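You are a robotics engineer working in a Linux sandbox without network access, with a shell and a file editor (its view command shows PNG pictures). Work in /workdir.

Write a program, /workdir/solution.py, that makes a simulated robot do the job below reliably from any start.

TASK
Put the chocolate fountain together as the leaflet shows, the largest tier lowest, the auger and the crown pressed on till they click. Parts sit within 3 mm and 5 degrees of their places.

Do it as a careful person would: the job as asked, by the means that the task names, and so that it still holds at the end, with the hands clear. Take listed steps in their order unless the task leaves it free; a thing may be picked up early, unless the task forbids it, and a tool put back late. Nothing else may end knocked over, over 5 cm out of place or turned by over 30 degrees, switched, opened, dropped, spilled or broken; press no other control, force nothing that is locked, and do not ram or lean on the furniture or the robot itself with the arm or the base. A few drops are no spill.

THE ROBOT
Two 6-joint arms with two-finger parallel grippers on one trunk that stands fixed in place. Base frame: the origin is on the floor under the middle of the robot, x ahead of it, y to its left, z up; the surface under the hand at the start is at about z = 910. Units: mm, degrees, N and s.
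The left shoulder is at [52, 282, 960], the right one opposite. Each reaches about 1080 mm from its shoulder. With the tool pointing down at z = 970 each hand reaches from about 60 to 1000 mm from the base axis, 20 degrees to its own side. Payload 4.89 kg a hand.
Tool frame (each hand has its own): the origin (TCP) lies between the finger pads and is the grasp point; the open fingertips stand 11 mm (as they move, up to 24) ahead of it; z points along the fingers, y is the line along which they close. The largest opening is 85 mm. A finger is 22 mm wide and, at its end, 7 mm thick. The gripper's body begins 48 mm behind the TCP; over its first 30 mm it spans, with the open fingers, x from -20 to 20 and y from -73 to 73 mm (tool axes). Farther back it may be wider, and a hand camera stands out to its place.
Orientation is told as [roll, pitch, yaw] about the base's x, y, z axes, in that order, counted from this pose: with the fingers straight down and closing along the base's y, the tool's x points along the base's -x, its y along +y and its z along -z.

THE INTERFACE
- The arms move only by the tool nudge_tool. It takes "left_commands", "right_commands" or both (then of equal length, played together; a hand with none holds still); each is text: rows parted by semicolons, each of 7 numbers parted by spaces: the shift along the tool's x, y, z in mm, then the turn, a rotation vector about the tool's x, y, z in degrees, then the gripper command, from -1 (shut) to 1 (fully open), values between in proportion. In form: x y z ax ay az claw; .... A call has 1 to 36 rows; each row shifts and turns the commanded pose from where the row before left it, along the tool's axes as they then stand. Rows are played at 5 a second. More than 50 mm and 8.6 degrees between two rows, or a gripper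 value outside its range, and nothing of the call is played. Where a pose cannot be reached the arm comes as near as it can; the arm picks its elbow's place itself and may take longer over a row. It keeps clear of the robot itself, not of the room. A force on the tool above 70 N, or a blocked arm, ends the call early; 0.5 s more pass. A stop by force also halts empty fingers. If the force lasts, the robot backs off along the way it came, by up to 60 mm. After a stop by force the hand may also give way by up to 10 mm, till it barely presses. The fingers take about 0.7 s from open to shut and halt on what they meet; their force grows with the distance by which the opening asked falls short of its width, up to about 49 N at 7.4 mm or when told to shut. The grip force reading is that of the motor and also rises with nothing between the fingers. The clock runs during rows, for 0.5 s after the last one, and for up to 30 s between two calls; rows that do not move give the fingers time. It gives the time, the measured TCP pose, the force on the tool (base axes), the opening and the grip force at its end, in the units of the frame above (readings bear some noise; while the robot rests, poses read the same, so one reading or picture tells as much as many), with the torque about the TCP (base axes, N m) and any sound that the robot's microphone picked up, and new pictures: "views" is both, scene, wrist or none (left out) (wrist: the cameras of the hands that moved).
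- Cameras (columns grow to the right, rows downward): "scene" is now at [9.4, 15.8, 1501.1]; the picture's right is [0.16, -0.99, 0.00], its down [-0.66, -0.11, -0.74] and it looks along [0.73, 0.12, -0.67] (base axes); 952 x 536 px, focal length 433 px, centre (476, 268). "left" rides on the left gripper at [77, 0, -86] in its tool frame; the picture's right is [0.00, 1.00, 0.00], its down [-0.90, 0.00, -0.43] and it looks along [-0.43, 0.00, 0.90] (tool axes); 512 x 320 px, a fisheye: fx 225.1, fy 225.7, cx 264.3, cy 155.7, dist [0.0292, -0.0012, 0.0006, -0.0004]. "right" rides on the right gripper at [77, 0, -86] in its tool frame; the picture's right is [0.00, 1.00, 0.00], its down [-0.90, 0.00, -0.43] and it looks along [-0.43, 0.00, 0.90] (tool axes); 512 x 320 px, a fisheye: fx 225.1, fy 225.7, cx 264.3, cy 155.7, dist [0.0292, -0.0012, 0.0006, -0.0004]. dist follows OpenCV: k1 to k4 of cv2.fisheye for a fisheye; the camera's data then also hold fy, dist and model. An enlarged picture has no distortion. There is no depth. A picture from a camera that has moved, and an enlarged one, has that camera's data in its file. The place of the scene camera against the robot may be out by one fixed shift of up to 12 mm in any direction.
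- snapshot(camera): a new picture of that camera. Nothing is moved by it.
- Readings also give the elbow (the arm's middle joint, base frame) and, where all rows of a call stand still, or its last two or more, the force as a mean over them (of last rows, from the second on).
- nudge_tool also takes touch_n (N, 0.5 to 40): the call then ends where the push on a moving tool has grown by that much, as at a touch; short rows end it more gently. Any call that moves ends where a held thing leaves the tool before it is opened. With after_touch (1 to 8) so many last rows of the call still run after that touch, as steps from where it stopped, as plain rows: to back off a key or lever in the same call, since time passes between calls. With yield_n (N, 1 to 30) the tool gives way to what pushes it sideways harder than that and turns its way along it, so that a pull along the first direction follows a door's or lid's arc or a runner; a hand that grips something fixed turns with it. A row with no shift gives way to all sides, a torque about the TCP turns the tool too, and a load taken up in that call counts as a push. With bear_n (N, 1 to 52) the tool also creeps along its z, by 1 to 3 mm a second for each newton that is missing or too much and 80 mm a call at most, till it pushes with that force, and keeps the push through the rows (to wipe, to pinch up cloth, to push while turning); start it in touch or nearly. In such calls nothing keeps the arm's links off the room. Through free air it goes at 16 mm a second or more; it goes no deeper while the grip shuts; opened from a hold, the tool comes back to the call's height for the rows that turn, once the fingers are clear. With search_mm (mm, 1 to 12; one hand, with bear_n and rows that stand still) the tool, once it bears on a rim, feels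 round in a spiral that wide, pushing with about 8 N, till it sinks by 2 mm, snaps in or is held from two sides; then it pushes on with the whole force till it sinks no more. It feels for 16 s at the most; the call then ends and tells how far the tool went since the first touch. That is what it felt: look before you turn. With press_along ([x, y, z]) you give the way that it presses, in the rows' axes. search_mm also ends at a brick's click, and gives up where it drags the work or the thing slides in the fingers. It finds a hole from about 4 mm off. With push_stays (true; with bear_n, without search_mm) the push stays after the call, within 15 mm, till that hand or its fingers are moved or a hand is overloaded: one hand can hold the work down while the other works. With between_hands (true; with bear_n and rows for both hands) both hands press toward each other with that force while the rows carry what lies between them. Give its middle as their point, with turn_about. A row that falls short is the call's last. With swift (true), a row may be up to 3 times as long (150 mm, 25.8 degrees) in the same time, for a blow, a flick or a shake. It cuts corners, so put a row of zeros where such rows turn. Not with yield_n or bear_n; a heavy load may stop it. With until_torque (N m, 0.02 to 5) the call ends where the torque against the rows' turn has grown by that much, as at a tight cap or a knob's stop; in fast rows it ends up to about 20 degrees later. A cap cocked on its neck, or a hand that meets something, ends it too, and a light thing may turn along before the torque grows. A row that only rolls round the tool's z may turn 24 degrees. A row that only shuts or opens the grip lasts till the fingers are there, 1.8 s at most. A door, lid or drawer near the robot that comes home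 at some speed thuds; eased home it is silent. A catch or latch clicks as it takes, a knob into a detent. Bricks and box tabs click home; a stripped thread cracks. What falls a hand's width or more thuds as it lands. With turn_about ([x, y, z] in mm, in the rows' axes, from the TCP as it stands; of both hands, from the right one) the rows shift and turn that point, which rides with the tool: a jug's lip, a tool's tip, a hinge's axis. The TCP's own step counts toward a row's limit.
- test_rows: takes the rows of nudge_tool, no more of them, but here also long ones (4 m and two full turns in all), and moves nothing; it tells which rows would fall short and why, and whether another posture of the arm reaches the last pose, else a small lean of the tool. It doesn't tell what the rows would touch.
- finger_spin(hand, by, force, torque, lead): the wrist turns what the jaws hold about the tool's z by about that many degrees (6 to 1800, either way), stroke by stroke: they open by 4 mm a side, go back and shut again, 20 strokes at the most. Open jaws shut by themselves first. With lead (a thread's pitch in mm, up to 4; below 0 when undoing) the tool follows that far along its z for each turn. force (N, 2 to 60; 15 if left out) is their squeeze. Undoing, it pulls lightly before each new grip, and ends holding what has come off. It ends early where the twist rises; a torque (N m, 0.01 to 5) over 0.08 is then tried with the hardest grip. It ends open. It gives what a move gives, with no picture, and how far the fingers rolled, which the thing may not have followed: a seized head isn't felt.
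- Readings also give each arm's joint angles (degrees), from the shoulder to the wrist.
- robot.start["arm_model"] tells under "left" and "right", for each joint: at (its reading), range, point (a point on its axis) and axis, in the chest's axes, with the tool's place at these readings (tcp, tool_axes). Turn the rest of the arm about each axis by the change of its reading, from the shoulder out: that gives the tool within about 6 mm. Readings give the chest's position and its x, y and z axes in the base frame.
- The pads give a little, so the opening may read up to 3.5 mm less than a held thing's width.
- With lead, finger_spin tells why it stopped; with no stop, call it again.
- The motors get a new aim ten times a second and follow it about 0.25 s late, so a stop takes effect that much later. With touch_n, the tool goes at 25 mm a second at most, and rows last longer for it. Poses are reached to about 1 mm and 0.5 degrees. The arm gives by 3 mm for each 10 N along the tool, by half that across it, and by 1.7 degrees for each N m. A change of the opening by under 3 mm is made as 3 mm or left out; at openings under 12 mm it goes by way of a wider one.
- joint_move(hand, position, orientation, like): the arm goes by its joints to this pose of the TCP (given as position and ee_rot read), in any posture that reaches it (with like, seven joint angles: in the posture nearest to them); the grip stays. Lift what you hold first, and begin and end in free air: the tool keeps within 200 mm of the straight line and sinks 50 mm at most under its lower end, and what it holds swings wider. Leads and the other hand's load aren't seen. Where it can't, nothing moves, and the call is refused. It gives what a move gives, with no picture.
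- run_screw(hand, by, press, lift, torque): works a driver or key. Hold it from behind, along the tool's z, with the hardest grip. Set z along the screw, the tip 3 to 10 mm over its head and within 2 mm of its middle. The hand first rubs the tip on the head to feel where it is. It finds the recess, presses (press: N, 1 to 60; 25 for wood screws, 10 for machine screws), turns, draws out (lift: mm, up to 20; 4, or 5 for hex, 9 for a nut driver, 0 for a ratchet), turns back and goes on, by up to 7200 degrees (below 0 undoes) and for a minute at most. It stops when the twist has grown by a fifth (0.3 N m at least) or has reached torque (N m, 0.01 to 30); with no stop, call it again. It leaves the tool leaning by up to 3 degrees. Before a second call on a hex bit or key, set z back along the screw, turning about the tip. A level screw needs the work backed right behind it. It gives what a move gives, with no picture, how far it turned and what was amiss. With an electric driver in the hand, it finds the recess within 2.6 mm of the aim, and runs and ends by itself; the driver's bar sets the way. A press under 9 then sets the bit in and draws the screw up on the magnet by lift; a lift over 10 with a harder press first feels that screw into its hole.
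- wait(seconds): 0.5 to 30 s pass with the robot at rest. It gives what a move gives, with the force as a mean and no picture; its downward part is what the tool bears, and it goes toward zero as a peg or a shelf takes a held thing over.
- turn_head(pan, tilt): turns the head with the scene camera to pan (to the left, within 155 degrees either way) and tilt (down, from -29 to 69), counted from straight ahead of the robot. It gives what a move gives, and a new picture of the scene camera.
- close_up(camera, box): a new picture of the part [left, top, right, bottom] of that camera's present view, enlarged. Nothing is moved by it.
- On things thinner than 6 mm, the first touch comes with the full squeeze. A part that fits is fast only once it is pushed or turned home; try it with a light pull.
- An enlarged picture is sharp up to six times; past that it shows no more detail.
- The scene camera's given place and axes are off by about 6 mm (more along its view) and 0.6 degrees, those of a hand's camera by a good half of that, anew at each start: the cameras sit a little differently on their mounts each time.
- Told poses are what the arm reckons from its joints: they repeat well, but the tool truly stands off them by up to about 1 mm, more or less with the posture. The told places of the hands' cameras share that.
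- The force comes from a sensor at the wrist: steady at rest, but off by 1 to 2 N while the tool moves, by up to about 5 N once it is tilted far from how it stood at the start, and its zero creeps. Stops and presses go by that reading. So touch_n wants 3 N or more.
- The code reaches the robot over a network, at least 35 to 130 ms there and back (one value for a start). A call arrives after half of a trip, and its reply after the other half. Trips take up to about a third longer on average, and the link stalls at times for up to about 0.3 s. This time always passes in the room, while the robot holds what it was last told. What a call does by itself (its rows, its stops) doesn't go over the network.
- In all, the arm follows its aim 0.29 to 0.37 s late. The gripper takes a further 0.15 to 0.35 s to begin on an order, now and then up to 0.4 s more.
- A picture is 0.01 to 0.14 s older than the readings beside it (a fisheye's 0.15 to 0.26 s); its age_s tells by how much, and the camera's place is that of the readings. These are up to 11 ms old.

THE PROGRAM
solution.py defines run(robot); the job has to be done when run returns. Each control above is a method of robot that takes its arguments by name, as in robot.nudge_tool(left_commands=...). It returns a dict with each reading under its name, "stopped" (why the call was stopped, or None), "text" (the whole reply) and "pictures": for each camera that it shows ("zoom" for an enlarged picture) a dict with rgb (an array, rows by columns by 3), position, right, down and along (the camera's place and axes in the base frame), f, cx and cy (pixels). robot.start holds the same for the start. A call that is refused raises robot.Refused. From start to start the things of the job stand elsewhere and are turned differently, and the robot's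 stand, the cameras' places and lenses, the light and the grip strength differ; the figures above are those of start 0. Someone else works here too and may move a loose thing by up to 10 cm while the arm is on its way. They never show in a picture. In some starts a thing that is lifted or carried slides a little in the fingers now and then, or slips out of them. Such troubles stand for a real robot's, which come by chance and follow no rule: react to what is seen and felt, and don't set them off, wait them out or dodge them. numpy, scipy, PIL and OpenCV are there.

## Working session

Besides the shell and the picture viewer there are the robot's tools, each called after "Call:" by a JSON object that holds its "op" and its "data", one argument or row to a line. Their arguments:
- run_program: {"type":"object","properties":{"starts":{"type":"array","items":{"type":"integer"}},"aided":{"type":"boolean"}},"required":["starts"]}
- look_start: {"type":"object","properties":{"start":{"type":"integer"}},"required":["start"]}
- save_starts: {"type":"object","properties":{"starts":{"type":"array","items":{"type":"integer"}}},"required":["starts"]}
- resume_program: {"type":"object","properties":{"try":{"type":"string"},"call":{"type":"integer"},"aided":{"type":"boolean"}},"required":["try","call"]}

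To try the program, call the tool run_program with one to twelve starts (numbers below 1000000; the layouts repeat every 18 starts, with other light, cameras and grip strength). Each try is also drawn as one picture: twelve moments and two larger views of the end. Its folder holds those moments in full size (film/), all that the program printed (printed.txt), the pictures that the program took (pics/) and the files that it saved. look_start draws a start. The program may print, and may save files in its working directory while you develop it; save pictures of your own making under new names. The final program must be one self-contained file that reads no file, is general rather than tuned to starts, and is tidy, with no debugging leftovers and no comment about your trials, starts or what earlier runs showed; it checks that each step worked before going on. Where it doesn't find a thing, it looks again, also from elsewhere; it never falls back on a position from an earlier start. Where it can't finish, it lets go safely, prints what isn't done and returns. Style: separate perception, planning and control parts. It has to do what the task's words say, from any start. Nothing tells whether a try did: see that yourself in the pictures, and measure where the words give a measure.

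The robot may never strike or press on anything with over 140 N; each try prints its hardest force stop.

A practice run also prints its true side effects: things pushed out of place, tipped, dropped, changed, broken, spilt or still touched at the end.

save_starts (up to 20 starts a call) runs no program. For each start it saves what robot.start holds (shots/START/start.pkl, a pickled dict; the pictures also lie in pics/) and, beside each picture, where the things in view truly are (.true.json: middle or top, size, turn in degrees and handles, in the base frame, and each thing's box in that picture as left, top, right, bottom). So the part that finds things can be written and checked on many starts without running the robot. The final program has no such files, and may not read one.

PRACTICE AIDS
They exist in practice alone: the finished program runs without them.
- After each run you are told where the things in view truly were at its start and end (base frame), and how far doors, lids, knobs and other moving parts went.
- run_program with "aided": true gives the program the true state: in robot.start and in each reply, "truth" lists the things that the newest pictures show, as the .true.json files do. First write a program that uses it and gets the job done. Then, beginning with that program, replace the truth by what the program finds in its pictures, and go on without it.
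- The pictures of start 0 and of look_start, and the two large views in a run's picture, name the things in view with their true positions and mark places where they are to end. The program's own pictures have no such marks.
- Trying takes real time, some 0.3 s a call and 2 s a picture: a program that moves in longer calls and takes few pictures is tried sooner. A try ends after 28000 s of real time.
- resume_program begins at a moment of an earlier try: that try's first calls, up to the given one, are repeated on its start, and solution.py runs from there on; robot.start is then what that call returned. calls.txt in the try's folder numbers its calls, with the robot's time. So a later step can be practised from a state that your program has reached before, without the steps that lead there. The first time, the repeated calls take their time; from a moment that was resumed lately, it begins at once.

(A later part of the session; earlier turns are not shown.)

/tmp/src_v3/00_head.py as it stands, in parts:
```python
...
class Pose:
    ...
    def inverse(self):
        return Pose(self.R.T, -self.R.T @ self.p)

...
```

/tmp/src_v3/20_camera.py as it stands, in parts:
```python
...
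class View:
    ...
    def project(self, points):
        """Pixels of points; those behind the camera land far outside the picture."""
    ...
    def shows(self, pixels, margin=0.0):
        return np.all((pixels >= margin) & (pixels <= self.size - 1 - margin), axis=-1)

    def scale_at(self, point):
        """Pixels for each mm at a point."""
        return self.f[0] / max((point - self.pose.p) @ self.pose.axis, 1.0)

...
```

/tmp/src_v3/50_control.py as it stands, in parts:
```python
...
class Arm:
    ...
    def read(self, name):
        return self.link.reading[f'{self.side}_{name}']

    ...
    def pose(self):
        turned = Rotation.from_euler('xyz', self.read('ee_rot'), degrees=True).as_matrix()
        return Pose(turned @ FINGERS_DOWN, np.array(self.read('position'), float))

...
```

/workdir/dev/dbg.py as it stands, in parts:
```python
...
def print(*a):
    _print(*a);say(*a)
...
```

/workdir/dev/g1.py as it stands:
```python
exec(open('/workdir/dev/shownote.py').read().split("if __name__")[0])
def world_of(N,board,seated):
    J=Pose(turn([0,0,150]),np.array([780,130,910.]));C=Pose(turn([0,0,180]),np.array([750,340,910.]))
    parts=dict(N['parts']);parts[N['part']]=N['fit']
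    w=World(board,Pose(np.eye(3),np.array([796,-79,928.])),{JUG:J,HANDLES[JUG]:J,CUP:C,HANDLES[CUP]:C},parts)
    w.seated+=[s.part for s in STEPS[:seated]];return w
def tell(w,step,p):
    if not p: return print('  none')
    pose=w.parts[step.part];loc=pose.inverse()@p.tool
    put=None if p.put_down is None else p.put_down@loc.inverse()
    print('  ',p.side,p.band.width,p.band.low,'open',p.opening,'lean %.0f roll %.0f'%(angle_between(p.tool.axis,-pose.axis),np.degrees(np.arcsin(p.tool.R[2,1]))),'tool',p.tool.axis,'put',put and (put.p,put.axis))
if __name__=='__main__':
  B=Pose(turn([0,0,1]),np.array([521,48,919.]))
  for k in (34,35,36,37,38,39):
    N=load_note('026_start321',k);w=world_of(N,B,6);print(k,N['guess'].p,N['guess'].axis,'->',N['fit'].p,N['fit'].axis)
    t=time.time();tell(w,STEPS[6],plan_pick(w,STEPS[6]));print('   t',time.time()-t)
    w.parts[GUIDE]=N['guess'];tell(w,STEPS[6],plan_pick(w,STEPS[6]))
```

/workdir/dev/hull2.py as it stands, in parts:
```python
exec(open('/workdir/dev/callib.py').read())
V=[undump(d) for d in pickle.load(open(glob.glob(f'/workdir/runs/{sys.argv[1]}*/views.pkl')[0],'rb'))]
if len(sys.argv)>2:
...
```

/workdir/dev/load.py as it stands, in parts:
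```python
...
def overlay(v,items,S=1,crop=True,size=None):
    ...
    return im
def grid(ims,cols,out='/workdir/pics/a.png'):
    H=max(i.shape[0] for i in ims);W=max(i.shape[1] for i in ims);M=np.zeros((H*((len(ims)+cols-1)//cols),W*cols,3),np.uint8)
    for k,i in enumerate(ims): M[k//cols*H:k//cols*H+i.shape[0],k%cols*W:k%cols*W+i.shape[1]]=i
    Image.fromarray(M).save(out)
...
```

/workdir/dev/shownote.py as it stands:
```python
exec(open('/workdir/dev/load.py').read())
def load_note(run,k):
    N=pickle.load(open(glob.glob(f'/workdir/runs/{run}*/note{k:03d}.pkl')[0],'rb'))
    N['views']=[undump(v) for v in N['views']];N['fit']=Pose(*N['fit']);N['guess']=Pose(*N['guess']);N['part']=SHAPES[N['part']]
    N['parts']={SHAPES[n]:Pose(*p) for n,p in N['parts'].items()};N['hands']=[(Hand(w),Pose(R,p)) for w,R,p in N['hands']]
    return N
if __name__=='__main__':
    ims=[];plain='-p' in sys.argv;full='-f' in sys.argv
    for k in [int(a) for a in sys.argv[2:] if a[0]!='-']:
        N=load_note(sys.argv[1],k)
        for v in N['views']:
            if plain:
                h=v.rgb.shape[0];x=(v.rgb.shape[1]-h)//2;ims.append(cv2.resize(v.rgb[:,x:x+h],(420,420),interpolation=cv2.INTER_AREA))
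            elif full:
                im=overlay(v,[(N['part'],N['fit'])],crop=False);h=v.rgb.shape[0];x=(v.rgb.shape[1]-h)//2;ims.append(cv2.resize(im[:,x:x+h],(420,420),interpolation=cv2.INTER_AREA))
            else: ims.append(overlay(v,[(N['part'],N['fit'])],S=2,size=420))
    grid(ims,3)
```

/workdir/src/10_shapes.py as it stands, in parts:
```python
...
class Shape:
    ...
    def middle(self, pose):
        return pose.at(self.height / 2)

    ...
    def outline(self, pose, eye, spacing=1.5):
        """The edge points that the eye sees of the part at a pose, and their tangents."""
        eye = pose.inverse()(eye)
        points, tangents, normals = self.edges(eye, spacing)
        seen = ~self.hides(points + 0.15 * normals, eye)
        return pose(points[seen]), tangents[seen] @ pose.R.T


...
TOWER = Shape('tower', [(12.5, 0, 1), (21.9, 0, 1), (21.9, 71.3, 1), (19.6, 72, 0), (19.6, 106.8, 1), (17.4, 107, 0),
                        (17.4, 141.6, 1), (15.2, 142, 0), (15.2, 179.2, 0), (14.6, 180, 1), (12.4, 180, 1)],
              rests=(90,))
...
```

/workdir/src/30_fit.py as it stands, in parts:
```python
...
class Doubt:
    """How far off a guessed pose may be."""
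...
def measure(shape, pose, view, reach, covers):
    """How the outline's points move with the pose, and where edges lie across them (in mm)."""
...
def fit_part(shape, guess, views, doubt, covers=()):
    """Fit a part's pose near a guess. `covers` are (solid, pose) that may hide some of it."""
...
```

Call:
{"op": "run_program", "data": {
  "starts": [2016,2024,2027]
}}

```text
start 2016: the program ran to its end; ended at 681 s after 305 calls; force stops 0; side effects: none; picture: runs/030_start2016/film.png
truly, at the start (base frame, mm): fountain motor base middle [603.0, -236.0, 960.0], turned -90.0 degrees; fountain bowl middle [546.0, -29.0, 941.0], turned -174.0 degrees; fountain tower middle [654.0, 155.0, 1009.0], turned -90.0 degrees; large tier middle [544.0, 163.0, 934.0], turned -90.0 degrees; medium tier middle [512.0, 347.0, 934.0], turned 61.0 degrees; small tier middle [523.0, 485.0, 932.0], turned 147.0 degrees; auger guide middle [703.0, 58.0, 922.0], turned 54.0 degrees; auger middle [654.0, 245.0, 1006.0], turned -90.0 degrees; fountain crown middle [656.0, 317.0, 938.0], turned -34.0 degrees; fountain parts board middle [584.0, 185.0, 922.0], turned -90.0 degrees; cream jug middle [810.0, 292.0, 960.0], turned 150.0 degrees; bean cup middle [777.0, 490.0, 948.0], turned -180.0 degrees
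truly, at the end (base frame, mm): fountain motor base middle [602.0, -236.0, 960.0], turned -90.0 degrees; fountain bowl middle [607.0, -236.0, 1002.0], turned 157.0 degrees; fountain tower middle [606.0, -236.0, 1074.0], turned -120.0 degrees; large tier middle [607.0, -236.0, 1055.0], turned -140.0 degrees; medium tier middle [607.0, -236.0, 1091.0], turned 3.0 degrees; small tier middle [606.0, -236.0, 1125.0], turned 91.0 degrees; auger guide middle [606.0, -236.0, 1166.0], turned 72.0 degrees; auger middle [607.0, -236.0, 1085.0], turned -167.0 degrees; fountain crown middle [606.0, -236.0, 1171.0], turned -81.0 degrees; leaflet middle [593.0, -553.0, 1043.0], turned -91.0 degrees
truly, parts that move: baking top drawer slides from 0 (shut) to 355 (open) mm: 0 at the start, 0 to 0 on the way, 0 at the end; kitchen scale tare button slides from 0 (shut) to 2 (open) mm: -0 at the start, -0 to -0 on the way, -0 at the end; mill crank turns from 0 (shut) to 360 (open) degrees: 0 at the start, 0 to 0 on the way, 0 at the end; mixing left drawer slides from 0 (shut) to 355 (open) mm: 0 at the start, 0 to 0 on the way, 0 at the end; baking second drawer slides from 0 (shut) to 355 (open) mm: 0 at the start, 0 to 0 on the way, 0 at the end
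bowl, attempt 1: the bowl is not where it was
large tier, attempt 1: the large tier slipped from the fingers
The fountain is put together.

start 2024: the program ran to its end; ended at 655 s after 293 calls; force stops 1, the hardest at 70 N; side effects: none; picture: runs/030_start2024/film.png
truly, at the start (base frame, mm): fountain motor base middle [524.0, -434.0, 960.0], turned -5.0 degrees; fountain bowl middle [568.0, -232.0, 941.0], turned -92.0 degrees; fountain tower middle [796.0, -115.0, 949.0], turned 93.0 degrees; large tier middle [535.0, -57.0, 934.0], turned -92.0 degrees; medium tier middle [502.0, 77.0, 934.0], turned 85.0 degrees; small tier middle [535.0, 219.0, 934.0], turned -119.0 degrees; auger guide middle [616.0, 102.0, 928.0], turned 16.0 degrees; auger middle [647.0, 21.0, 1006.0], turned -92.0 degrees; fountain crown middle [671.0, 217.0, 938.0], turned 179.0 degrees; fountain parts board middle [575.0, -37.0, 922.0], turned -92.0 degrees
truly, at the end (base frame, mm): fountain motor base middle [524.0, -434.0, 960.0], turned -5.0 degrees; fountain bowl middle [524.0, -431.0, 1002.0], turned -87.0 degrees; fountain tower middle [524.0, -430.0, 1074.0], turned 162.0 degrees; large tier middle [524.0, -430.0, 1055.0], turned -82.0 degrees; medium tier middle [525.0, -430.0, 1091.0], turned 122.0 degrees; small tier middle [524.0, -430.0, 1125.0], turned -165.0 degrees; auger guide middle [525.0, -430.0, 1166.0], turned -14.0 degrees; auger middle [524.0, -430.0, 1085.0], turned -122.0 degrees; fountain crown middle [524.0, -430.0, 1171.0], turned 145.0 degrees
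truly, parts that move: kitchen scale tare button slides from 0 (shut) to 2 (open) mm: -0 at the start, -0 to -0 on the way, -0 at the end; mixing left drawer slides from 0 (shut) to 355 (open) mm: 0 at the start, 0 to 0 on the way, 0 at the end; baking top drawer slides from 0 (shut) to 355 (open) mm: 0 at the start, 0 to 0 on the way, 0 at the end; baking second drawer slides from 0 (shut) to 355 (open) mm: 0 at the start, 0 to 0 on the way, 0 at the end; grounds drawer slides from 0 (shut) to 80 (open) mm: 0 at the start, 0 to 0 on the way, 0 at the end
tower, attempt 1: the tower is not where it was
The fountain is put together.

start 2027: the program ran to its end; ended at 742 s after 337 calls; force stops 0; side effects: none; picture: runs/030_start2027/film.png
truly, at the start (base frame, mm): fountain motor base middle [573.0, -378.0, 960.0], turned -90.0 degrees; fountain bowl middle [560.0, -194.0, 941.0], turned 87.0 degrees; fountain tower middle [684.0, -67.0, 1009.0], turned -103.0 degrees; large tier middle [544.0, 13.0, 934.0], turned -90.0 degrees; medium tier middle [557.0, 150.0, 934.0], turned 106.0 degrees; small tier middle [495.0, 336.0, 931.0], turned 20.0 degrees; auger guide middle [702.0, 13.0, 923.0], turned 84.0 degrees; auger middle [654.0, 95.0, 1006.0], turned -90.0 degrees; fountain crown middle [632.0, 303.0, 938.0], turned 83.0 degrees; orange half middle [770.0, -354.0, 940.0], turned 90.0 degrees; fountain parts board middle [584.0, 35.0, 922.0], turned -90.0 degrees; orange half middle [782.0, -437.0, 940.0], turned 90.0 degrees; serving board middle [780.0, -437.0, 916.0], turned 90.0 degrees; kitchen scale tare button middle [764.0, -135.0, 929.0], slid to -0.0 (shut 0.0, open 2.0); orange half middle [770.0, -520.0, 940.0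], turned 90.0 degrees; cream jug middle [810.0, 142.0, 960.0], turned 150.0 degrees
truly, at the end (base frame, mm): fountain motor base middle [568.0, -379.0, 960.0], turned -90.0 degrees; fountain bowl middle [571.0, -378.0, 1002.0], turned 96.0 degrees; fountain tower middle [572.0, -378.0, 1074.0], turned -112.0 degrees; large tier middle [572.0, -378.0, 1055.0], turned -149.0 degrees; medium tier middle [572.0, -378.0, 1091.0], turned 78.0 degrees; small tier middle [572.0, -378.0, 1125.0], turned -67.0 degrees; auger guide middle [572.0, -378.0, 1166.0], turned -25.0 degrees; auger middle [572.0, -379.0, 1085.0], turned -117.0 degrees; fountain crown middle [572.0, -378.0, 1171.0], turned 41.0 degrees; leaflet middle [581.0, -718.0, 1043.0], turned -91.0 degrees
truly, parts that move: kitchen scale tare button slides from 0 (shut) to 2 (open) mm: -0 at the start, -0 to -0 on the way, -0 at the end; mixing left drawer slides from 0 (shut) to 355 (open) mm: 0 at the start, 0 to 0 on the way, 0 at the end; mill crank turns from 0 (shut) to 360 (open) degrees: 0 at the start, 0 to 0 on the way, 0 at the end; baking top drawer slides from 0 (shut) to 355 (open) mm: 0 at the start, 0 to 0 on the way, 0 at the end; baking second drawer slides from 0 (shut) to 355 (open) mm: 0 at the start, 0 to 0 on the way, 0 at the end; grounds drawer slides from 0 (shut) to 80 (open) mm: 0 at the start, 0 to 0 on the way, 0 at the end
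bowl, attempt 1: the bowl is not home
The fountain is put together.
```

```bash
cd /workdir && grep -n -B12 -A8 STOPPED runs/030_start2024/log.txt | cut -c1-200 | head -70; echo ------; sed -n 1,32p runs/030_start2027/log.txt | cut -c1-200
```

```text
119-[240] corrected [ -2.71  -0.82 -14.88] 1.72 left [-0.22  0.17 -0.36] 0.01
120-[243]    own scene [ 0.07 -0.02 -0.04] 0.43 left [ 0.03 -0.05  0.02] 0.39 right [-0.1   0.    0.14] 0.58
121-[243] #35 mate tower [ 525.11 -430.08  984.  ] d [-0.06 -0.08  0.  ] tilt 0.00 m 0.58 []
122-[243] shifts [0.64 0.37 0.67] [-0.12  1.55  0.8 ] [ 0.93 -0.81 -0.45]
123-[243]    own scene [ 0.13 -0.03 -0.02] 0.59 left [ 0.1  -1.14 -0.11] 0.37 right [ 0.83  0.05 -1.04] 0.62
124-[243] #36 held guide [ 525.2  -429.8  1182.16] d [-0.19  0.37 -0.21] tilt 0.25 m 0.59 []
125-[244] corrected [-0.08 -0.28 -0.16] 0.25 left [ 0.11  1.07 -0.16] 0.28
126-[245] lowered [ -0.06   0.08 249.56] [ 0.3 -0.5  0.3]
127-[251]    own scene [ 0.53 -0.21 -0.19] 0.76 left [-0.06 -0.88 -0.36] 0.58 right [ 0.51 -0.09 -1.28] 0.70
128-[251] #37 see guide [ 524.94 -430.14 1159.73] d [-0.17 -0.06 -0.27] tilt 0.42 m 0.70 []
129-[251] on fountain [-0.17 -0.06  2.73]
130-[255] touched [-0.11  0.38 -0.57]
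131:[256] STOPPED stopped in row 11 (right hand): the force on the tool passed its limit at 70 N (the readings are from after the stop); the commanded pose is now the m
132-[256] pressed [ 525.7 -430.2 1199.4] [ 0.6 -0.1  3.1] None stopped in row 11 (right hand): the force on the tool passed its limit at 70 N (the readings are from after the stop); the commanded pose
133-[257] eased [ 525.8 -430.2 1199.4] [ 0.2 -0.1  0.4]
134-[263]    own scene [ 0.36 -0.16 -0.13] 0.71 left [-0.11 -0.29 -0.17] 0.56 right [ 0.35 -0.28 -1.04] 0.67
135-[263] #38 see guide [ 525.14 -430.11 1156.91] d [ 0.03 -0.03 -3.09] tilt 0.50 m 0.67 []
136-[263] on fountain [ 0.03 -0.03 -0.09]
137-[263] == crown
138-[267] #39 confirm crown [671.5  218.3  919.17] d [-0.38  1.28 -0.08] tilt 0.16 m 0.44 [0.67 0.16]
139-[267] own [671.56 218.34 919.08] 0.67
------
 survey 0.53 [583.  33. 919.] base [ 579. -378.  960.] t0 bowl [ 561. -194.  941.] t0 auger [ 654.   95. 1016.] t0 tower [ 685.  -67. 1009.] t0 large tier [545.  12. 934.] t0 medium tier [557. 149. 93
 vessel jug [829.51 129.98 911.3 ] 0.39 0.46
 vessel cup [799.8  339.84 910.33] 0.39 0.48
[33] == bowl
[36] #1 confirm bowl [ 561.32 -194.26  919.12] d [ 0.16  0.12 -0.01] tilt 0.18 m 0.55 [0.48 0.59]
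[36] own [ 561.54 -193.91  918.91] 0.61
[36]   -> [ 561.5  -193.92  919.  ]
[41] gripped right 23.70 46.60 [-0.5  0.6  0.4] [ 0.19  0.   -0.29]
[47]    own scene [ 0.98 -0.67 -0.87] 0.69 left [-1.7  -1.1  -1.27] 0.61 right [0. 0. 0.] 0.00
[47] #2 mate base [ 576.98 -377.5   910.  ] d [-1.84  1.    0.  ] tilt 0.14 m 0.61 []
[47] shifts [-2.19  1.39  0.05] [0.49 1.81 0.45] [0. 0. 0.]
[47]    own scene [-0.31  0.01 -0.18] 0.69 left [-1.11  1.    0.47] 0.47 right [0.58 0.05 0.5 ] 0.63
[47] #3 held bowl [ 577.05 -379.26 1034.01] d [-1.06 -0.53 -0.09] tilt 0.18 m 0.63 []
[48] corrected [ -0.07   1.76 -14.01] 0.18 left [-1.07  0.16  0.29] 0.18
[49] lowered [ 0.22 -0.46 84.91] [ 3.7  0.1 -2.8]
[52]    own scene [ 0.48 -0.35 -0.49] 0.70 left [ 0.02 -0.03  0.  ] 0.59 right [ 1.98 -0.64  0.02] 0.63
[52] #4 see bowl [ 576.96 -377.56  995.06] d [-0.24  0.4   0.15] tilt 0.29 m 0.63 []
[53] pressed [ 573.4 -379.4 1008.2] [-0.5  0.4 -2.1] None None
[54] eased [ 572.9 -379.2 1008.7] [ 1.4  0.8 -2.6]
[55] lowered [-4.62 -1.09 69.48] [-0.1 -0.2 -1.4]
[61]    own scene [ 0.26 -0.11 -0.18] 0.72 left [-0.18  0.2   0.08] 0.55 right [ 1.77 -0.37  0.08] 0.56
[61] #5 see bowl [ 572.87 -378.86  979.78] d [-4.11 -1.36  0.78] tilt 0.07 m 0.56 []
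[61] on fountain [-4.11 -1.36 -0.22]
[61] bowl, attempt 1: the bowl is not home
[73] fountain [-5.4  -1.    0.08] 0.19
[77]    own scene [-0.66  0.14  0.21] 0.72 left [-1.77  0.42  0.71] 0.54 right [ 0.25  0.19 -0.07] 0.68
[77] #6 see bowl [ 573.12 -379.08  979.52] d [-3.86 -1.59 -0.48] tilt 0.07 m 0.68 []
[77] on fountain [-3.86 -1.59 -0.48]
[82] #7 confirm bowl [ 574.04 -379.33  980.25] d [ 0.92 -0.25  0.72] tilt 0.06 m 0.62 [0.51 0.71]
[87] gripped right 23.90 46.60 [-0.9  0.2 -0.3] [ 0.23 -0.05 -0.24]
[93]    own scene [ 0.33 -0.21 -0.41] 0.70 left [ 0.02 -0.17  0.01] 0.62 right [0. 0. 0.] 0.00
[93] #8 mate base [ 571.29 -378.43  910.  ] d [-5.69 -0.93  0.  ] tilt 0.14 m 0.66 []
```

```bash
cd /workdir && ls runs/029_start2016/pics | grep png | awk -F_ '{printf "%s ",$1}' | cut -c1-700; echo; sed -n 66,150p runs/029_start2016/calls.txt | awk '{printf "%s:%s:%s  ",$1,$2,substr($4,1,1)}'; echo; ls runs/029_start2016/film; cat runs/029_start2016/pics/071_zoom.json
```

```text
000 000 000 001 006 009 011 014 016 020 023 025 028 030 033 034 035 036 037 038 041 042 054 055 056 064 065 066 072 073 088 089 090 091 092 093 097 098 099 100 104 105 122 123 139 140 144 145 146 147 148 149 153 154 156 157 161 162 177 178 194 195 197 198 213 214 229 230 245 246 247 248 249 250 254 255 257 258 262 263 278 279 281 282 297 298 313 314 316 317 332 333 348 349 350 351 352 353 357 358 360 361 365 366 381 382 396 397 400 401 415 416 418 419 434 435 449 451 452 453 454 455 457 458 460 461 466 467 482 483 498 499 513 514 529 530 544 545 546 547 548 549 553 554 556 557 561 562 576 577 579 580 595 596 610 611 626 627 641 642 643 644 645 646 649 650 652 653 657 658 673 674 

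66:156.3:n  67:158.8:n  68:161.0:n  69:164.8:n  70:164.9:c  71:165.0:c  72:165.2:c  73:165.3:c  74:165.4:c  75:165.6:c  76:197.5:n  77:202.8:n  78:202.9:c  79:203.0:c  80:205.5:c  81:205.7:c  82:216.0:n  83:223.3:n  84:223.4:c  85:223.5:c  86:225.6:n  87:227.3:n  88:229.9:n  89:231.6:n  90:233.4:n  91:235.3:n  92:239.1:n  93:241.1:n  94:244.0:n  95:245.5:n  96:248.1:n  97:251.7:n  98:253.4:n  99:254.9:n  100:255.1:c  101:255.2:c  102:257.3:n  103:259.0:n  104:261.3:n  105:263.3:n  106:265.0:n  107:266.9:n  108:268.5:n  109:270.5:n  110:273.5:n  111:275.2:n  112:277.7:n  113:281.4:n  114:282.9:n  115:283.1:c  116:283.2:c  117:285.7:n  118:290.5:n  119:290.6:c  120:290.7:c  121:290.9:c  122:291.0:c  123:291.1:c  124:291.3:c  125:322.8:n  126:328.1:n  127:328.2:c  128:328.4:c  129:331.8:n  130:331.9:c  131:332.0:c  132:341.1:n  133:345.9:n  134:346.0:c  135:346.1:c  136:348.2:n  137:349.9:n  138:352.3:n  139:354.2:n  140:356.0:n  141:357.9:n  142:359.5:n  143:361.4:n  144:364.2:n  145:365.8:n  146:368.3:n  147:372.1:n  148:373.6:n  149:373.8:c  150:373.9:c  
00_0s.png
01_35s.png
02_90s.png
03_135s.png
04_230s.png
05_290s.png
06_424s.png
07_553s.png
08_765s.png
09_1050s.png
10_1177s.png
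11_1380s.pngcat: runs/029_start2016/pics/071_zoom.json: No such file or directory
```

```bash
cd /workdir && cat > dev/mont.py <<'E'
# usage: mont.py run n n n ... : montage of the zoom pictures with these numbers
import sys,glob,cv2,numpy as np
from PIL import Image
d=glob.glob(f'/workdir/runs/{sys.argv[1]}*')[0];ims=[]
for n in sys.argv[2:]:
    im=np.array(Image.open(f'{d}/pics/{int(n):03d}_zoom.png').convert('RGB'));h,w=im.shape[:2];s=min(400/w,300/h)
    im=cv2.resize(im,None,fx=s,fy=s,interpolation=cv2.INTER_AREA);t=np.zeros((300,400,3),np.uint8);t[:im.shape[0],:im.shape[1]]=im[:300,:400]
    cv2.putText(t,n,(3,14),0,.5,(255,255,0),1);ims.append(t)
while len(ims)%4: ims.append(ims[0]*0)
Image.fromarray(np.vstack([np.hstack(ims[k:k+4]) for k in range(0,len(ims),4)])).save('/workdir/pics/a.png')
E
python3 dev/mont.py 029_start2016 97 98 99 100 104 105 122 123 139 140 153 154 161 162 177 178
```

```text
(no output)
```

View /workdir/pics/a.png

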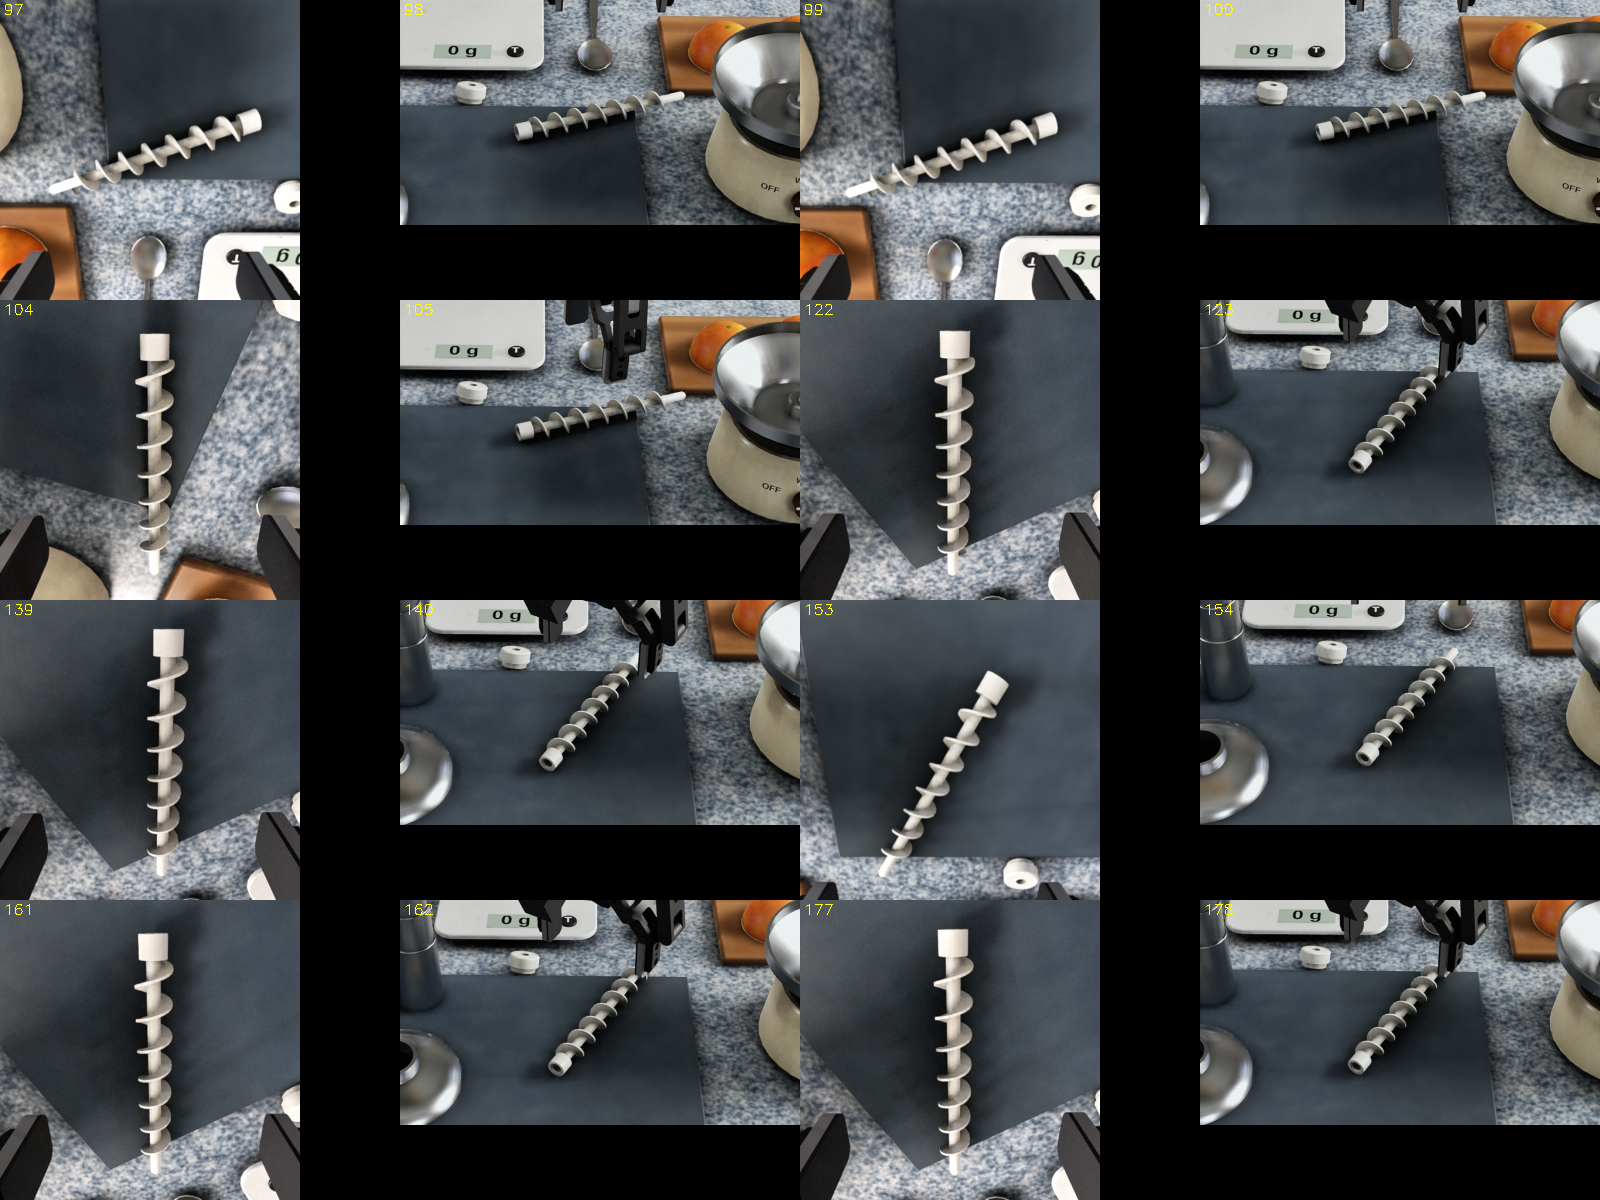

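```bash
cd /workdir && ls runs/029_start2024/pics | grep zoom.png | awk -F_ '{printf "%s ",$1}' | cut -c1-900; echo; sed -n 66,150p runs/029_start2024/calls.txt | awk '{printf "%s:%s:%s  ",$1,$2,substr($4,1,1)}'; echo; sed -n 28,62p runs/030_start2024/log.txt | cut -c1-180
```

```text
006 009 011 014 016 020 023 025 028 030 033 034 035 036 037 038 039 040 043 044 057 058 059 068 069 070 075 076 088 089 090 100 101 102 107 108 111 112 128 129 133 134 135 136 137 138 139 140 143 144 146 147 149 150 153 154 155 156 157 158 159 160 163 164 165 166 168 169 172 173 174 175 176 177 178 179 182 183 184 185 187 188 191 192 193 194 195 196 197 198 201 202 203 204 206 207 210 211 212 213 214 215 216 217 220 221 222 223 225 226 229 230 231 232 233 234 235 236 239 240 241 242 244 245 248 249 250 251 252 253 254 255 258 259 260 261 263 264 

66:142.7:n  67:144.6:n  68:152.1:n  69:157.7:n  70:157.7:c  71:157.8:c  72:157.8:c  73:162.1:n  74:165.3:n  75:168.3:n  76:170.4:n  77:171.9:n  78:174.4:n  79:175.9:n  80:176.0:c  81:176.0:c  82:176.1:c  83:185.1:n  84:186.8:n  85:191.8:n  86:191.9:c  87:191.9:c  88:208.6:n  89:208.7:c  90:208.7:c  91:210.6:n  92:212.3:n  93:214.6:n  94:216.4:n  95:218.6:n  96:220.4:n  97:226.8:n  98:228.7:n  99:231.9:n  100:233.6:n  101:236.1:n  102:237.8:n  103:240.7:n  104:240.7:c  105:240.8:c  106:243.3:n  107:247.9:n  108:248.0:c  109:248.0:c  110:248.1:c  111:248.1:c  112:248.2:c  113:248.3:c  114:248.3:c  115:248.4:c  116:265.3:n  117:265.3:c  118:265.4:c  119:267.3:n  120:267.3:c  121:267.4:c  122:271.5:n  123:271.6:c  124:271.6:c  125:274.1:n  126:278.7:n  127:278.7:c  128:278.8:c  129:278.8:c  130:278.9:c  131:278.9:c  132:279.0:c  133:279.1:c  134:279.1:c  135:294.0:n  136:294.0:c  137:294.1:c  138:294.5:c  139:294.6:c  140:298.7:n  141:298.8:c  142:298.8:c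  143:301.3:n  144:305.8:n  145:305.9:c  146:305.9:c  147:306.0:c  148:306.0:c  149:306.1:c  150:306.1:c  
[72] #7 held auger [ 526.2  -431.15 1035.34] d [ 0.52 -0.46  0.44] tilt 0.35 m 0.50 []
[73] corrected [ -1.51   0.56 -15.34] 0.35 left [-0.49 -0.55 -0.04] 0.24
[74] lowered [ 0.23  0.3  90.15] [0.5 0.8 1.4]
[75] HEARD snap
[75] pressed [ 524.2 -430.5 1126.5] [-1.1  3.8 42. ] snap None
[76] eased [ 524.5 -430.3 1126.5] [1.5 3.4 3.8]
[81]    own scene [-1.81  1.6   0.19] 0.58 left [0.05 1.8  0.61] 0.51 right [ 0.32 -0.29 -0.27] 0.54
[81] #8 see auger [ 524.34 -429.73  998.24] d [-0.35  0.85  0.24] tilt 0.06 m 0.54 []
[81] on fountain [-0.35  0.85  0.24]
[81] == tower
[86] #9 confirm tower [ 705.52 -118.73  950.13] d [-0.08  0.75  0.78] tilt 90.25 m 0.29 [0.31 0.25]
[89] #10 confirm tower [ 705.66 -118.61  950.  ] d [ 0.14  0.12 -0.13] tilt 90.18 m 0.31 [0.33 0.26]
[94] gripped right 42.00 48.50 [-0.4  0.2 -0.1] [ 0.04  0.05 -0.24]
[98] put down [ 525.   -279.58  940.78] [0.4 0.3 0.1]
[104] #11 confirm tower [ 522.81 -277.58  941.21] d [-2.19  2.    0.43] tilt 89.82 m 0.26 [0.28 0.16]
[104] tower, attempt 1: the tower is not where it was
[114] fountain [-0.42  0.49  0.52] 0.50
[114] places [array([ 569., -200.,  941.]), array([ 515., -294.,  941.]), array([ 548., -228.,  945.])]
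[117] #12 confirm tower [ 522.62 -276.81  942.07] d [-0.89  0.68  0.92] tilt 90.26 m 0.63 [0.52 0.7 ]
[119] #13 confirm tower [ 522.67 -276.81  941.94] d [ 0.05 -0.   -0.13] tilt 90.23 m 0.63 [0.52 0.69]
[122] #14 confirm tower [ 522.86 -277.92  941.2 ] d [ 0.19 -1.11 -0.75] tilt 89.92 m 0.25 [0.28 0.13]
[127] gripped right 29.60 49.80 [ 1.2 -2.4  1.4] [ 0.65 -0.17  0.32]
[133]    own scene [-0.37  0.34 -0.03] 0.53 left [ 0.02 -0.2   0.15] 0.48 right [0. 0. 0.] 0.00
[133] #15 mate auger [ 524.55 -430.06  998.  ] d [-0.14  0.52  0.  ] tilt 0.00 m 0.52 []
[133] shifts [ 0.24 -0.06  0.9 ] [-0.58  0.27 -0.11] [ 0.45 -0.7   0.3 ]
[133]    own scene [-1.66  1.55  0.38] 0.66 left [ 0.07  0.53 -1.02] 0.59 right [0.62 1.63 0.14] 0.51
[133] #16 held tower [ 525.52 -433.04 1196.7 ] d [ 0.81 -0.96  0.78] tilt 0.19 m 0.59 []
[134] corrected [ -0.97   2.98 -14.7 ] 0.19 left [-0.17  0.18  0.3 ] 0.19
[137]    own scene [ 0.05 -0.19  0.61] 0.54 left [ 0.04  0.74 -0.45] 0.52 right [0. 0. 0.] 0.00
[137] #17 mate auger [ 524.36 -429.57  998.  ] d [-0.18  0.48  0.  ] tilt 0.00 m 0.52 []
[137] shifts [0.26 0.34 0.  ] [-0.55 -0.25  0.05] [ 0.45 -0.7   0.3 ]
[137]    own scene [-1.14  0.69 -0.12] 0.64 left [ 0.46 -1.21 -0.62] 0.58 right [1.16 0.1  0.14] 0.51
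[137] #18 held tower [ 524.64 -429.83 1181.58] d [-0.08  0.41 -0.12] tilt 0.16 m 0.58 []
[138] corrected [-0.28  0.25  0.42] 0.16 left [-0.   -1.53 -0.07] 0.42
[142] lowered [ 0.59  0.1  74.6 ] [-0.4  0.1 -0.1]
```

```bash
cd /workdir && python3 dev/mont.py 029_start2024 128 129 143 144 146 147 149 150 163 164 168 169
```

```text
(no output)
```

View /workdir/pics/a.png

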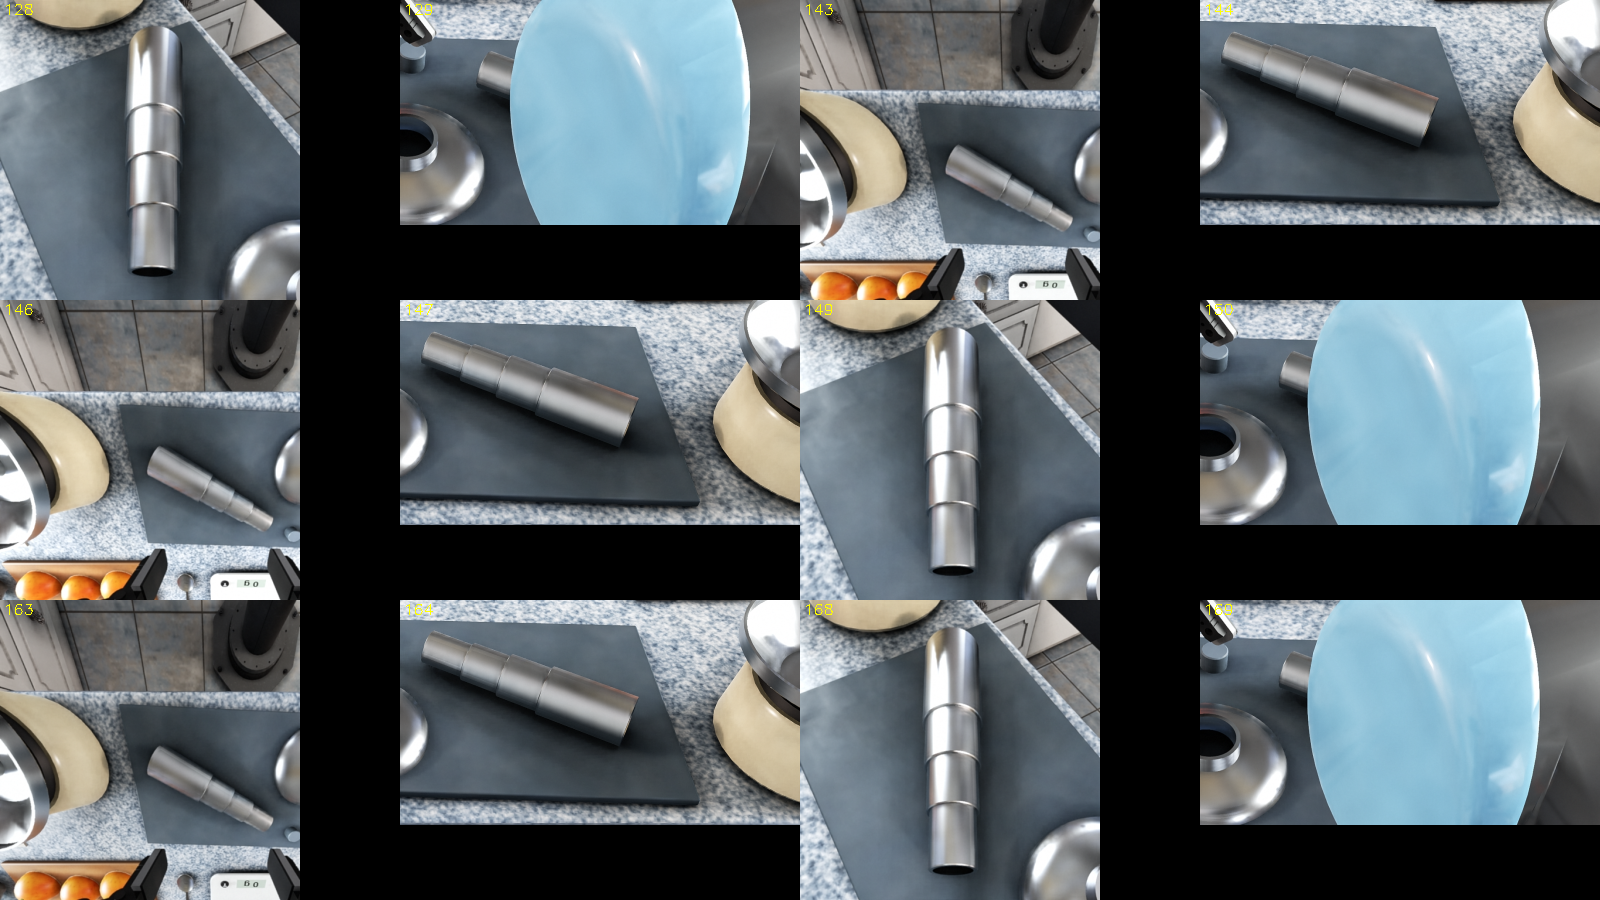

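```bash
cd /workdir && cat > dev/h1.py <<'E'
exec(open('/workdir/dev/shownote.py').read().split("if __name__")[0])
N=load_note('030_start2024',14);v=N['views'][0]
print(v.rgb.shape,v.scale_at(TOWER.middle(N['fit'])),N['fit'].p,N['fit'].axis)
f=fit_part(TOWER,N['fit'],[v],Doubt(2,2,3));print(f.match,f.pose.p-N['fit'].p,f.pose.tilt)
im=overlay(v,[(TOWER,f.pose)],S=1,crop=False)
m,off,clear,blur,w=measure(TOWER,f.pose,v,2.0,[])
P,T=TOWER.outline(f.pose,v.pose.p,max(1.2,TOWER.radius/25,TOWER.height/70));keep=v.shows(v.project(P),3);P=P[keep];T=T[keep]
L=f.pose.inverse()(P)
side=np.abs(T@f.pose.axis)>.5
for k in np.where(side)[0][::3]: print(L[k].round(1),off[k].round(2),clear[k].round(2),blur[k].round(2))
Image.fromarray(im).save('pics/a.png')
E
python3 dev/h1.py
```

```text
(512, 512, 3) 2.4341670999698053 [ 522.86 -277.92  941.2 ] [0.51 0.86 0.  ]
0.33187239973099497 [-0.63 -0.98 -0.48] 91.13739071388518
[-2.3 21.8  1.3] [     0.44 -21180.16  89533.87    -53.14] [0.6 0.  0.  0. ] 0.29
[-2.3 21.8  9.2] [     0.25 -17038.42 291502.88  57003.13] [0.61 0.   0.   0.  ] 0.29
[-2.3 21.8 17.2] [     0.17   8606.66 192416.8      -1.35] [0.75 0.   0.   0.  ] 0.29
[-2.3 21.8 25.1] [     0.18     -2.06  58877.08 -15262.48] [0.08 0.   0.   0.  ] 0.29
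[-2.3 21.8 33. ] [   -1.76   -11.49  -153.46 50564.2 ] [0. 0. 0. 0.] 0.29
[-2.3 21.8 40.9] [   -1.82 18830.34    -0.57    -0.6 ] [0. 0. 0. 0.] 0.29
[-2.3 21.8 48.9] [     1.14   2427.7      -0.87 135533.56] [0.48 0.   0.   0.  ] 0.29
[-2.3 21.8 56.8] [     1.2      -0.79 145064.58     -1.57] [0.43 0.14 0.   0.  ] 0.29
[-2.3 21.8 64.7] [    -0.5   52130.86 202874.82     -0.54] [0.52 0.   0.   0.  ] 0.29
[ -3.  -21.7   1.3] [     0.08     -1.32 -48952.06     14.23] [0.75 0.14 0.   0.  ] 0.29
[ -3.  -21.7   9.2] [    -0.11     -1.28 -31738.49      1.07] [0.5  0.21 0.   0.  ] 0.29
[ -3.  -21.7  17.2] [     -0.11      -1.38 -201690.76      -0.78] [0.41 0.39 0.   0.  ] 0.29
[ -3.  -21.7  25.1] [    -0.17     -1.48 -91626.72     -1.47] [0.39 0.28 0.   0.  ] 0.29
[ -3.  -21.7  33. ] [    -0.09     -1.58 -19801.5      -1.58] [0.59 0.16 0.   0.  ] 0.29
[ -3.  -21.7  40.9] [     -0.16      -1.73   66665.1  -168940.38] [0.53 0.19 0.   0.  ] 0.29
[ -3.  -21.7  48.9] [     -0.18      -1.78   79714.68 -248172.26] [0.48 0.29 0.   0.  ] 0.29
[ -3.  -21.7  56.8] [     -0.29      -1.91 -201049.21  211177.05] [0.49 0.19 0.   0.  ] 0.29
[ -3.  -21.7  64.7] [    -0.35     -1.5   35714.27 194166.11] [0.68 0.   0.   0.  ] 0.29
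[-1.8 19.5 73.3] [     0.9  108993.23     -0.74     -0.09] [0.53 0.   0.   0.  ] 0.29
[-1.8 19.5 81.4] [     0.6      -1.03     -1.03 257605.25] [0.32 0.11 0.   0.  ] 0.29
[-1.8 19.5 89.4] [     0.5      -0.98     -0.99 272419.26] [0.37 0.22 0.   0.  ] 0.29
[-1.8 19.5 97.4] [  0.51  -1.14 -19.86   5.73] [0.39 0.04 0.   0.  ] 0.29
[ -1.8  19.5 105.5] [     -1.25      -0.05 -200757.34      -0.82] [1.   0.11 0.   0.  ] 0.29
[ -2.5 -19.4  78.7] [     -0.3       -2.28 -185461.35  211820.24] [0.36 0.   0.   0.  ] 0.29
[ -2.5 -19.4  86.7] [     -0.41      -3.07 -122465.55  157758.65] [0.27 0.   0.   0.  ] 0.29
[ -2.5 -19.4  94.8] [     -0.42 -392899.6   -82841.33  202727.56] [0.23 0.   0.   0.  ] 0.29
[ -2.5 -19.4 102.8] [   -0.47    -2.03 72971.01     0.11] [0.88 0.   0.   0.  ] 0.29
[ -1.4  17.3 111. ] [    0.37    -1.51 58310.78    -1.59] [0.93 0.   0.   0.  ] 0.29
[ -1.4  17.3 119. ] [    0.19    -1.35 28214.69    -1.36] [0.71 0.02 0.   0.  ] 0.29
[ -1.4  17.3 127. ] [    0.18    -1.51 23708.41    -1.95] [0.59 0.18 0.   0.  ] 0.29
[ -1.4  17.3 134.9] [     -1.58       0.23  -11427.93 -227358.78] [0.32 0.21 0.   0.  ] 0.29
[ -2.  -17.3 108.3] [      0.69      -0.69  151701.58 -184170.37] [0.32 0.14 0.   0.  ] 0.29
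[ -2.  -17.3 116.3] [    -0.74 -91880.73 196938.37     -0.88] [0.26 0.   0.   0.  ] 0.29
[ -2.  -17.3 124.3] [-142324.3   109011.56      -0.79 -184214.31] [0. 0. 0. 0.] 0.29
[ -2.  -17.3 132.3] [-126684.92   79416.08      -0.63      -0.64] [0. 0. 0. 0.] 0.29
[ -2.  -17.3 140.3] [    -2.16     -2.49 -85926.6      -0.49] [0. 0. 0. 0.] 0.29
[ -1.   15.2 148.6] [      0.11      -1.61  158603.28 -185254.87] [0.61 0.19 0.   0.  ] 0.29
[ -1.   15.2 156.6] [     0.       -1.97 296546.84 -74359.66] [0.72 0.   0.   0.  ] 0.29
[ -1.   15.2 164.6] [    -0.09 -70197.92 364044.41 129377.65] [0.87 0.   0.   0.  ] 0.29
[ -1.   15.2 172.6] [    -0.09 -40895.64 625442.57 291002.23] [1. 0. 0. 0.] 0.29
[ -1.5 -15.1 143.3] [     0.27     -1.05     -1.05 219522.33] [0.23 0.23 0.   0.  ] 0.29
[ -1.5 -15.1 151.3] [ 42185.17     -1.03     -1.04 -94321.06] [0. 0. 0. 0.] 0.29
[ -1.5 -15.1 159.3] [ 69180.92     -1.16     -1.97 -43497.91] [0. 0. 0. 0.] 0.29
[ -1.5 -15.1 167.2] [    -1.46     -1.33 -70123.06      1.46] [0. 0. 0. 0.] 0.29
[ -1.5 -15.1 175.2] [   -1.4   5858.95 54850.53    -0.29] [0. 0. 0. 0.] 0.29
```

View /workdir/pics/a.png

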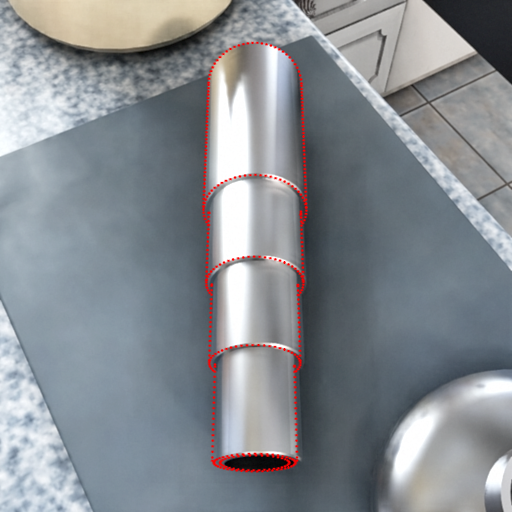

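```bash
cd /workdir && python3 - <<'E'
L=[l.split() for l in open('runs/029_start2027/calls.txt')]
t=0;s=''
for l in L:
    d=float(l[1])-t;t=float(l[1])
    if int(l[0])>60: s+=(f'{l[0]}:{d:.1f} ' if l[3][0]=='n' else 'c')+' '.join(l[4:])
print(s)
E
ls runs/029_start2027/pics | grep zoom.png | awk -F_ '{printf "%s ",$1}'; grep -l "passed its limit" runs/*/log.txt | head -20; grep -h -B1 "STOPPED.*passed its limit" runs/0[12]*/log.txt runs/03*/log.txt | cut -c1-150 | head -40
```

```text
c62:2.4 63:1.8 64:2.5 65:1.8 66:1.7 67:1.9 68:8.8 69:5.3 ccc73:4.6 74:3.4 75:3.2 76:2.1 77:2.4 78:2.5 ccc82:8.9 83:2.0 84:4.3 cc87:2.7 88:1.7 89:2.3 90:2.0 91:1.7 92:1.9 93:8.4 94:5.3 ccc98:4.0 99:4.3 100:7.9 101:1.4 102:3.8 103:1.7 104:2.5 105:1.6 ccc109:6.7 110:1.8 111:4.7 cc114:2.3 115:1.7 116:2.3 117:2.0 118:2.4 119:1.9 120:4.8 121:1.9 122:2.5 123:2.2 124:4.4 cccccccc133:5.2 134:4.4 cc137:3.8 cc140:2.1 141:1.7 142:2.5 143:1.8 144:2.4 145:1.9 146:8.2 147:5.3 ccc151:4.0 ccc155:3.5 156:4.3 157:5.5 158:3.7 159:1.5 160:2.5 ccc164:6.1 165:1.5 166:4.2 cc169:2.3 170:1.7 171:2.6 172:1.7 173:2.2 174:1.6 175:2.1 176:2.5 177:2.2 178:5.0 cccccccc187:4.8 188:5.2 cc191:4.5 cc194:2.3 195:1.8 196:2.3 197:1.7 198:2.4 199:2.0 200:8.1 201:5.2 ccc205:4.1 206:4.1 207:4.0 208:3.6 209:1.5 210:2.6 ccc214:6.3 215:1.7 216:5.4 cc219:3.4 cc222:2.2 223:1.7 224:2.4 225:1.9 226:1.7 227:2.0 228:8.3 229:5.2 ccc233:4.4 234:4.1 235:1.3 ccc239:3.2 240:2.1 241:3.8 242:1.5 243:2.6 ccc247:6.5 248:1.7 249:5.0 cc252:10.1 253:4.8 cc256:4.5 257:1.8 258:2.3 259:1.9 260:1.6 261:1.9 262:6.1 263:1.9 264:3.1 265:1.7 266:2.5 267:5.3 268:5.0 cc271:4.6 272:1.8 273:2.5 274:1.9 275:1.8 276:1.9 277:5.6 278:1.7 279:5.3 ccc283:3.4 284:3.7 285:1.5 286:2.5 ccc290:3.1 291:1.7 292:2.4 293:2.8 294:2.0 295:1.4 296:1.7 297:2.1 298:2.0 ccc302:6.3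 303:5.4 cc306:10.9 307:1.7 308:2.4 309:1.9 310:2.4 311:1.9 312:8.7 313:5.2 ccc317:4.1 ccc321:3.9 322:4.1 323:1.5 324:3.1 325:1.5 326:2.2 327:2.5 328:1.6 ccc332:3.9 333:2.1 334:5.2 335:2.6 
006 009 011 014 016 020 023 025 028 030 033 034 035 036 037 038 039 040 043 044 057 058 059 068 069 070 075 076 088 089 090 099 100 101 106 107 118 119 120 131 132 133 138 139 153 154 155 156 157 158 159 160 163 164 167 168 178 179 180 182 183 184 192 193 194 199 200 212 213 214 215 216 217 218 219 223 224 226 227 237 238 239 247 248 249 253 254 256 257 267 268 269 274 275 276 282 283 284 289 290 293 294 310 311 321 322 323 329 330 331 341 342 343 347 348 358 359 360 362 363 364 373 374 375 runs/030_start2024/log.txt
[255] touched [-0.11  0.38 -0.57]
[256] STOPPED stopped in row 11 (right hand): the force on the tool passed its limit at 70 N (the readings are from after the stop); the commanded pos
```

```bash
cd /workdir && cat dev/g6.py | head -60
```

```text
exec(open('/workdir/dev/g1.py').read().split("if __name__=='__main__':\n  B")[0])
B=Pose(turn([0,0,1]),np.array([521,48,919.]))
def chain(w,step,pose):
    w.parts[step.part]=pose;print(step.part.name,step.part.middle(pose).round(),pose.axis)
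    for k in range(5):
        t=time.time();p=plan_pick(w,step);print('   %.0fs'%(time.time()-t),end='');tell(w,step,p)
        if not p or not p.put_down: return p is not None
        w.parts[step.part]=p.put_down@p.tool.inverse()@w.parts[step.part]
if __name__=='__main__':
  N=load_note('026_start321',35);w=world_of(N,B,6)
  chain(w,STEPS[6],resting(GUIDE,turn([0,180,0]),[520,100],BOARD_Z))
  chain(w,STEPS[6],GUIDE.flipped(w.on_axis(248)))
  chain(w,STEPS[6],resting(GUIDE,turn([0,180,0]),[650,100],COUNTER_Z))
```

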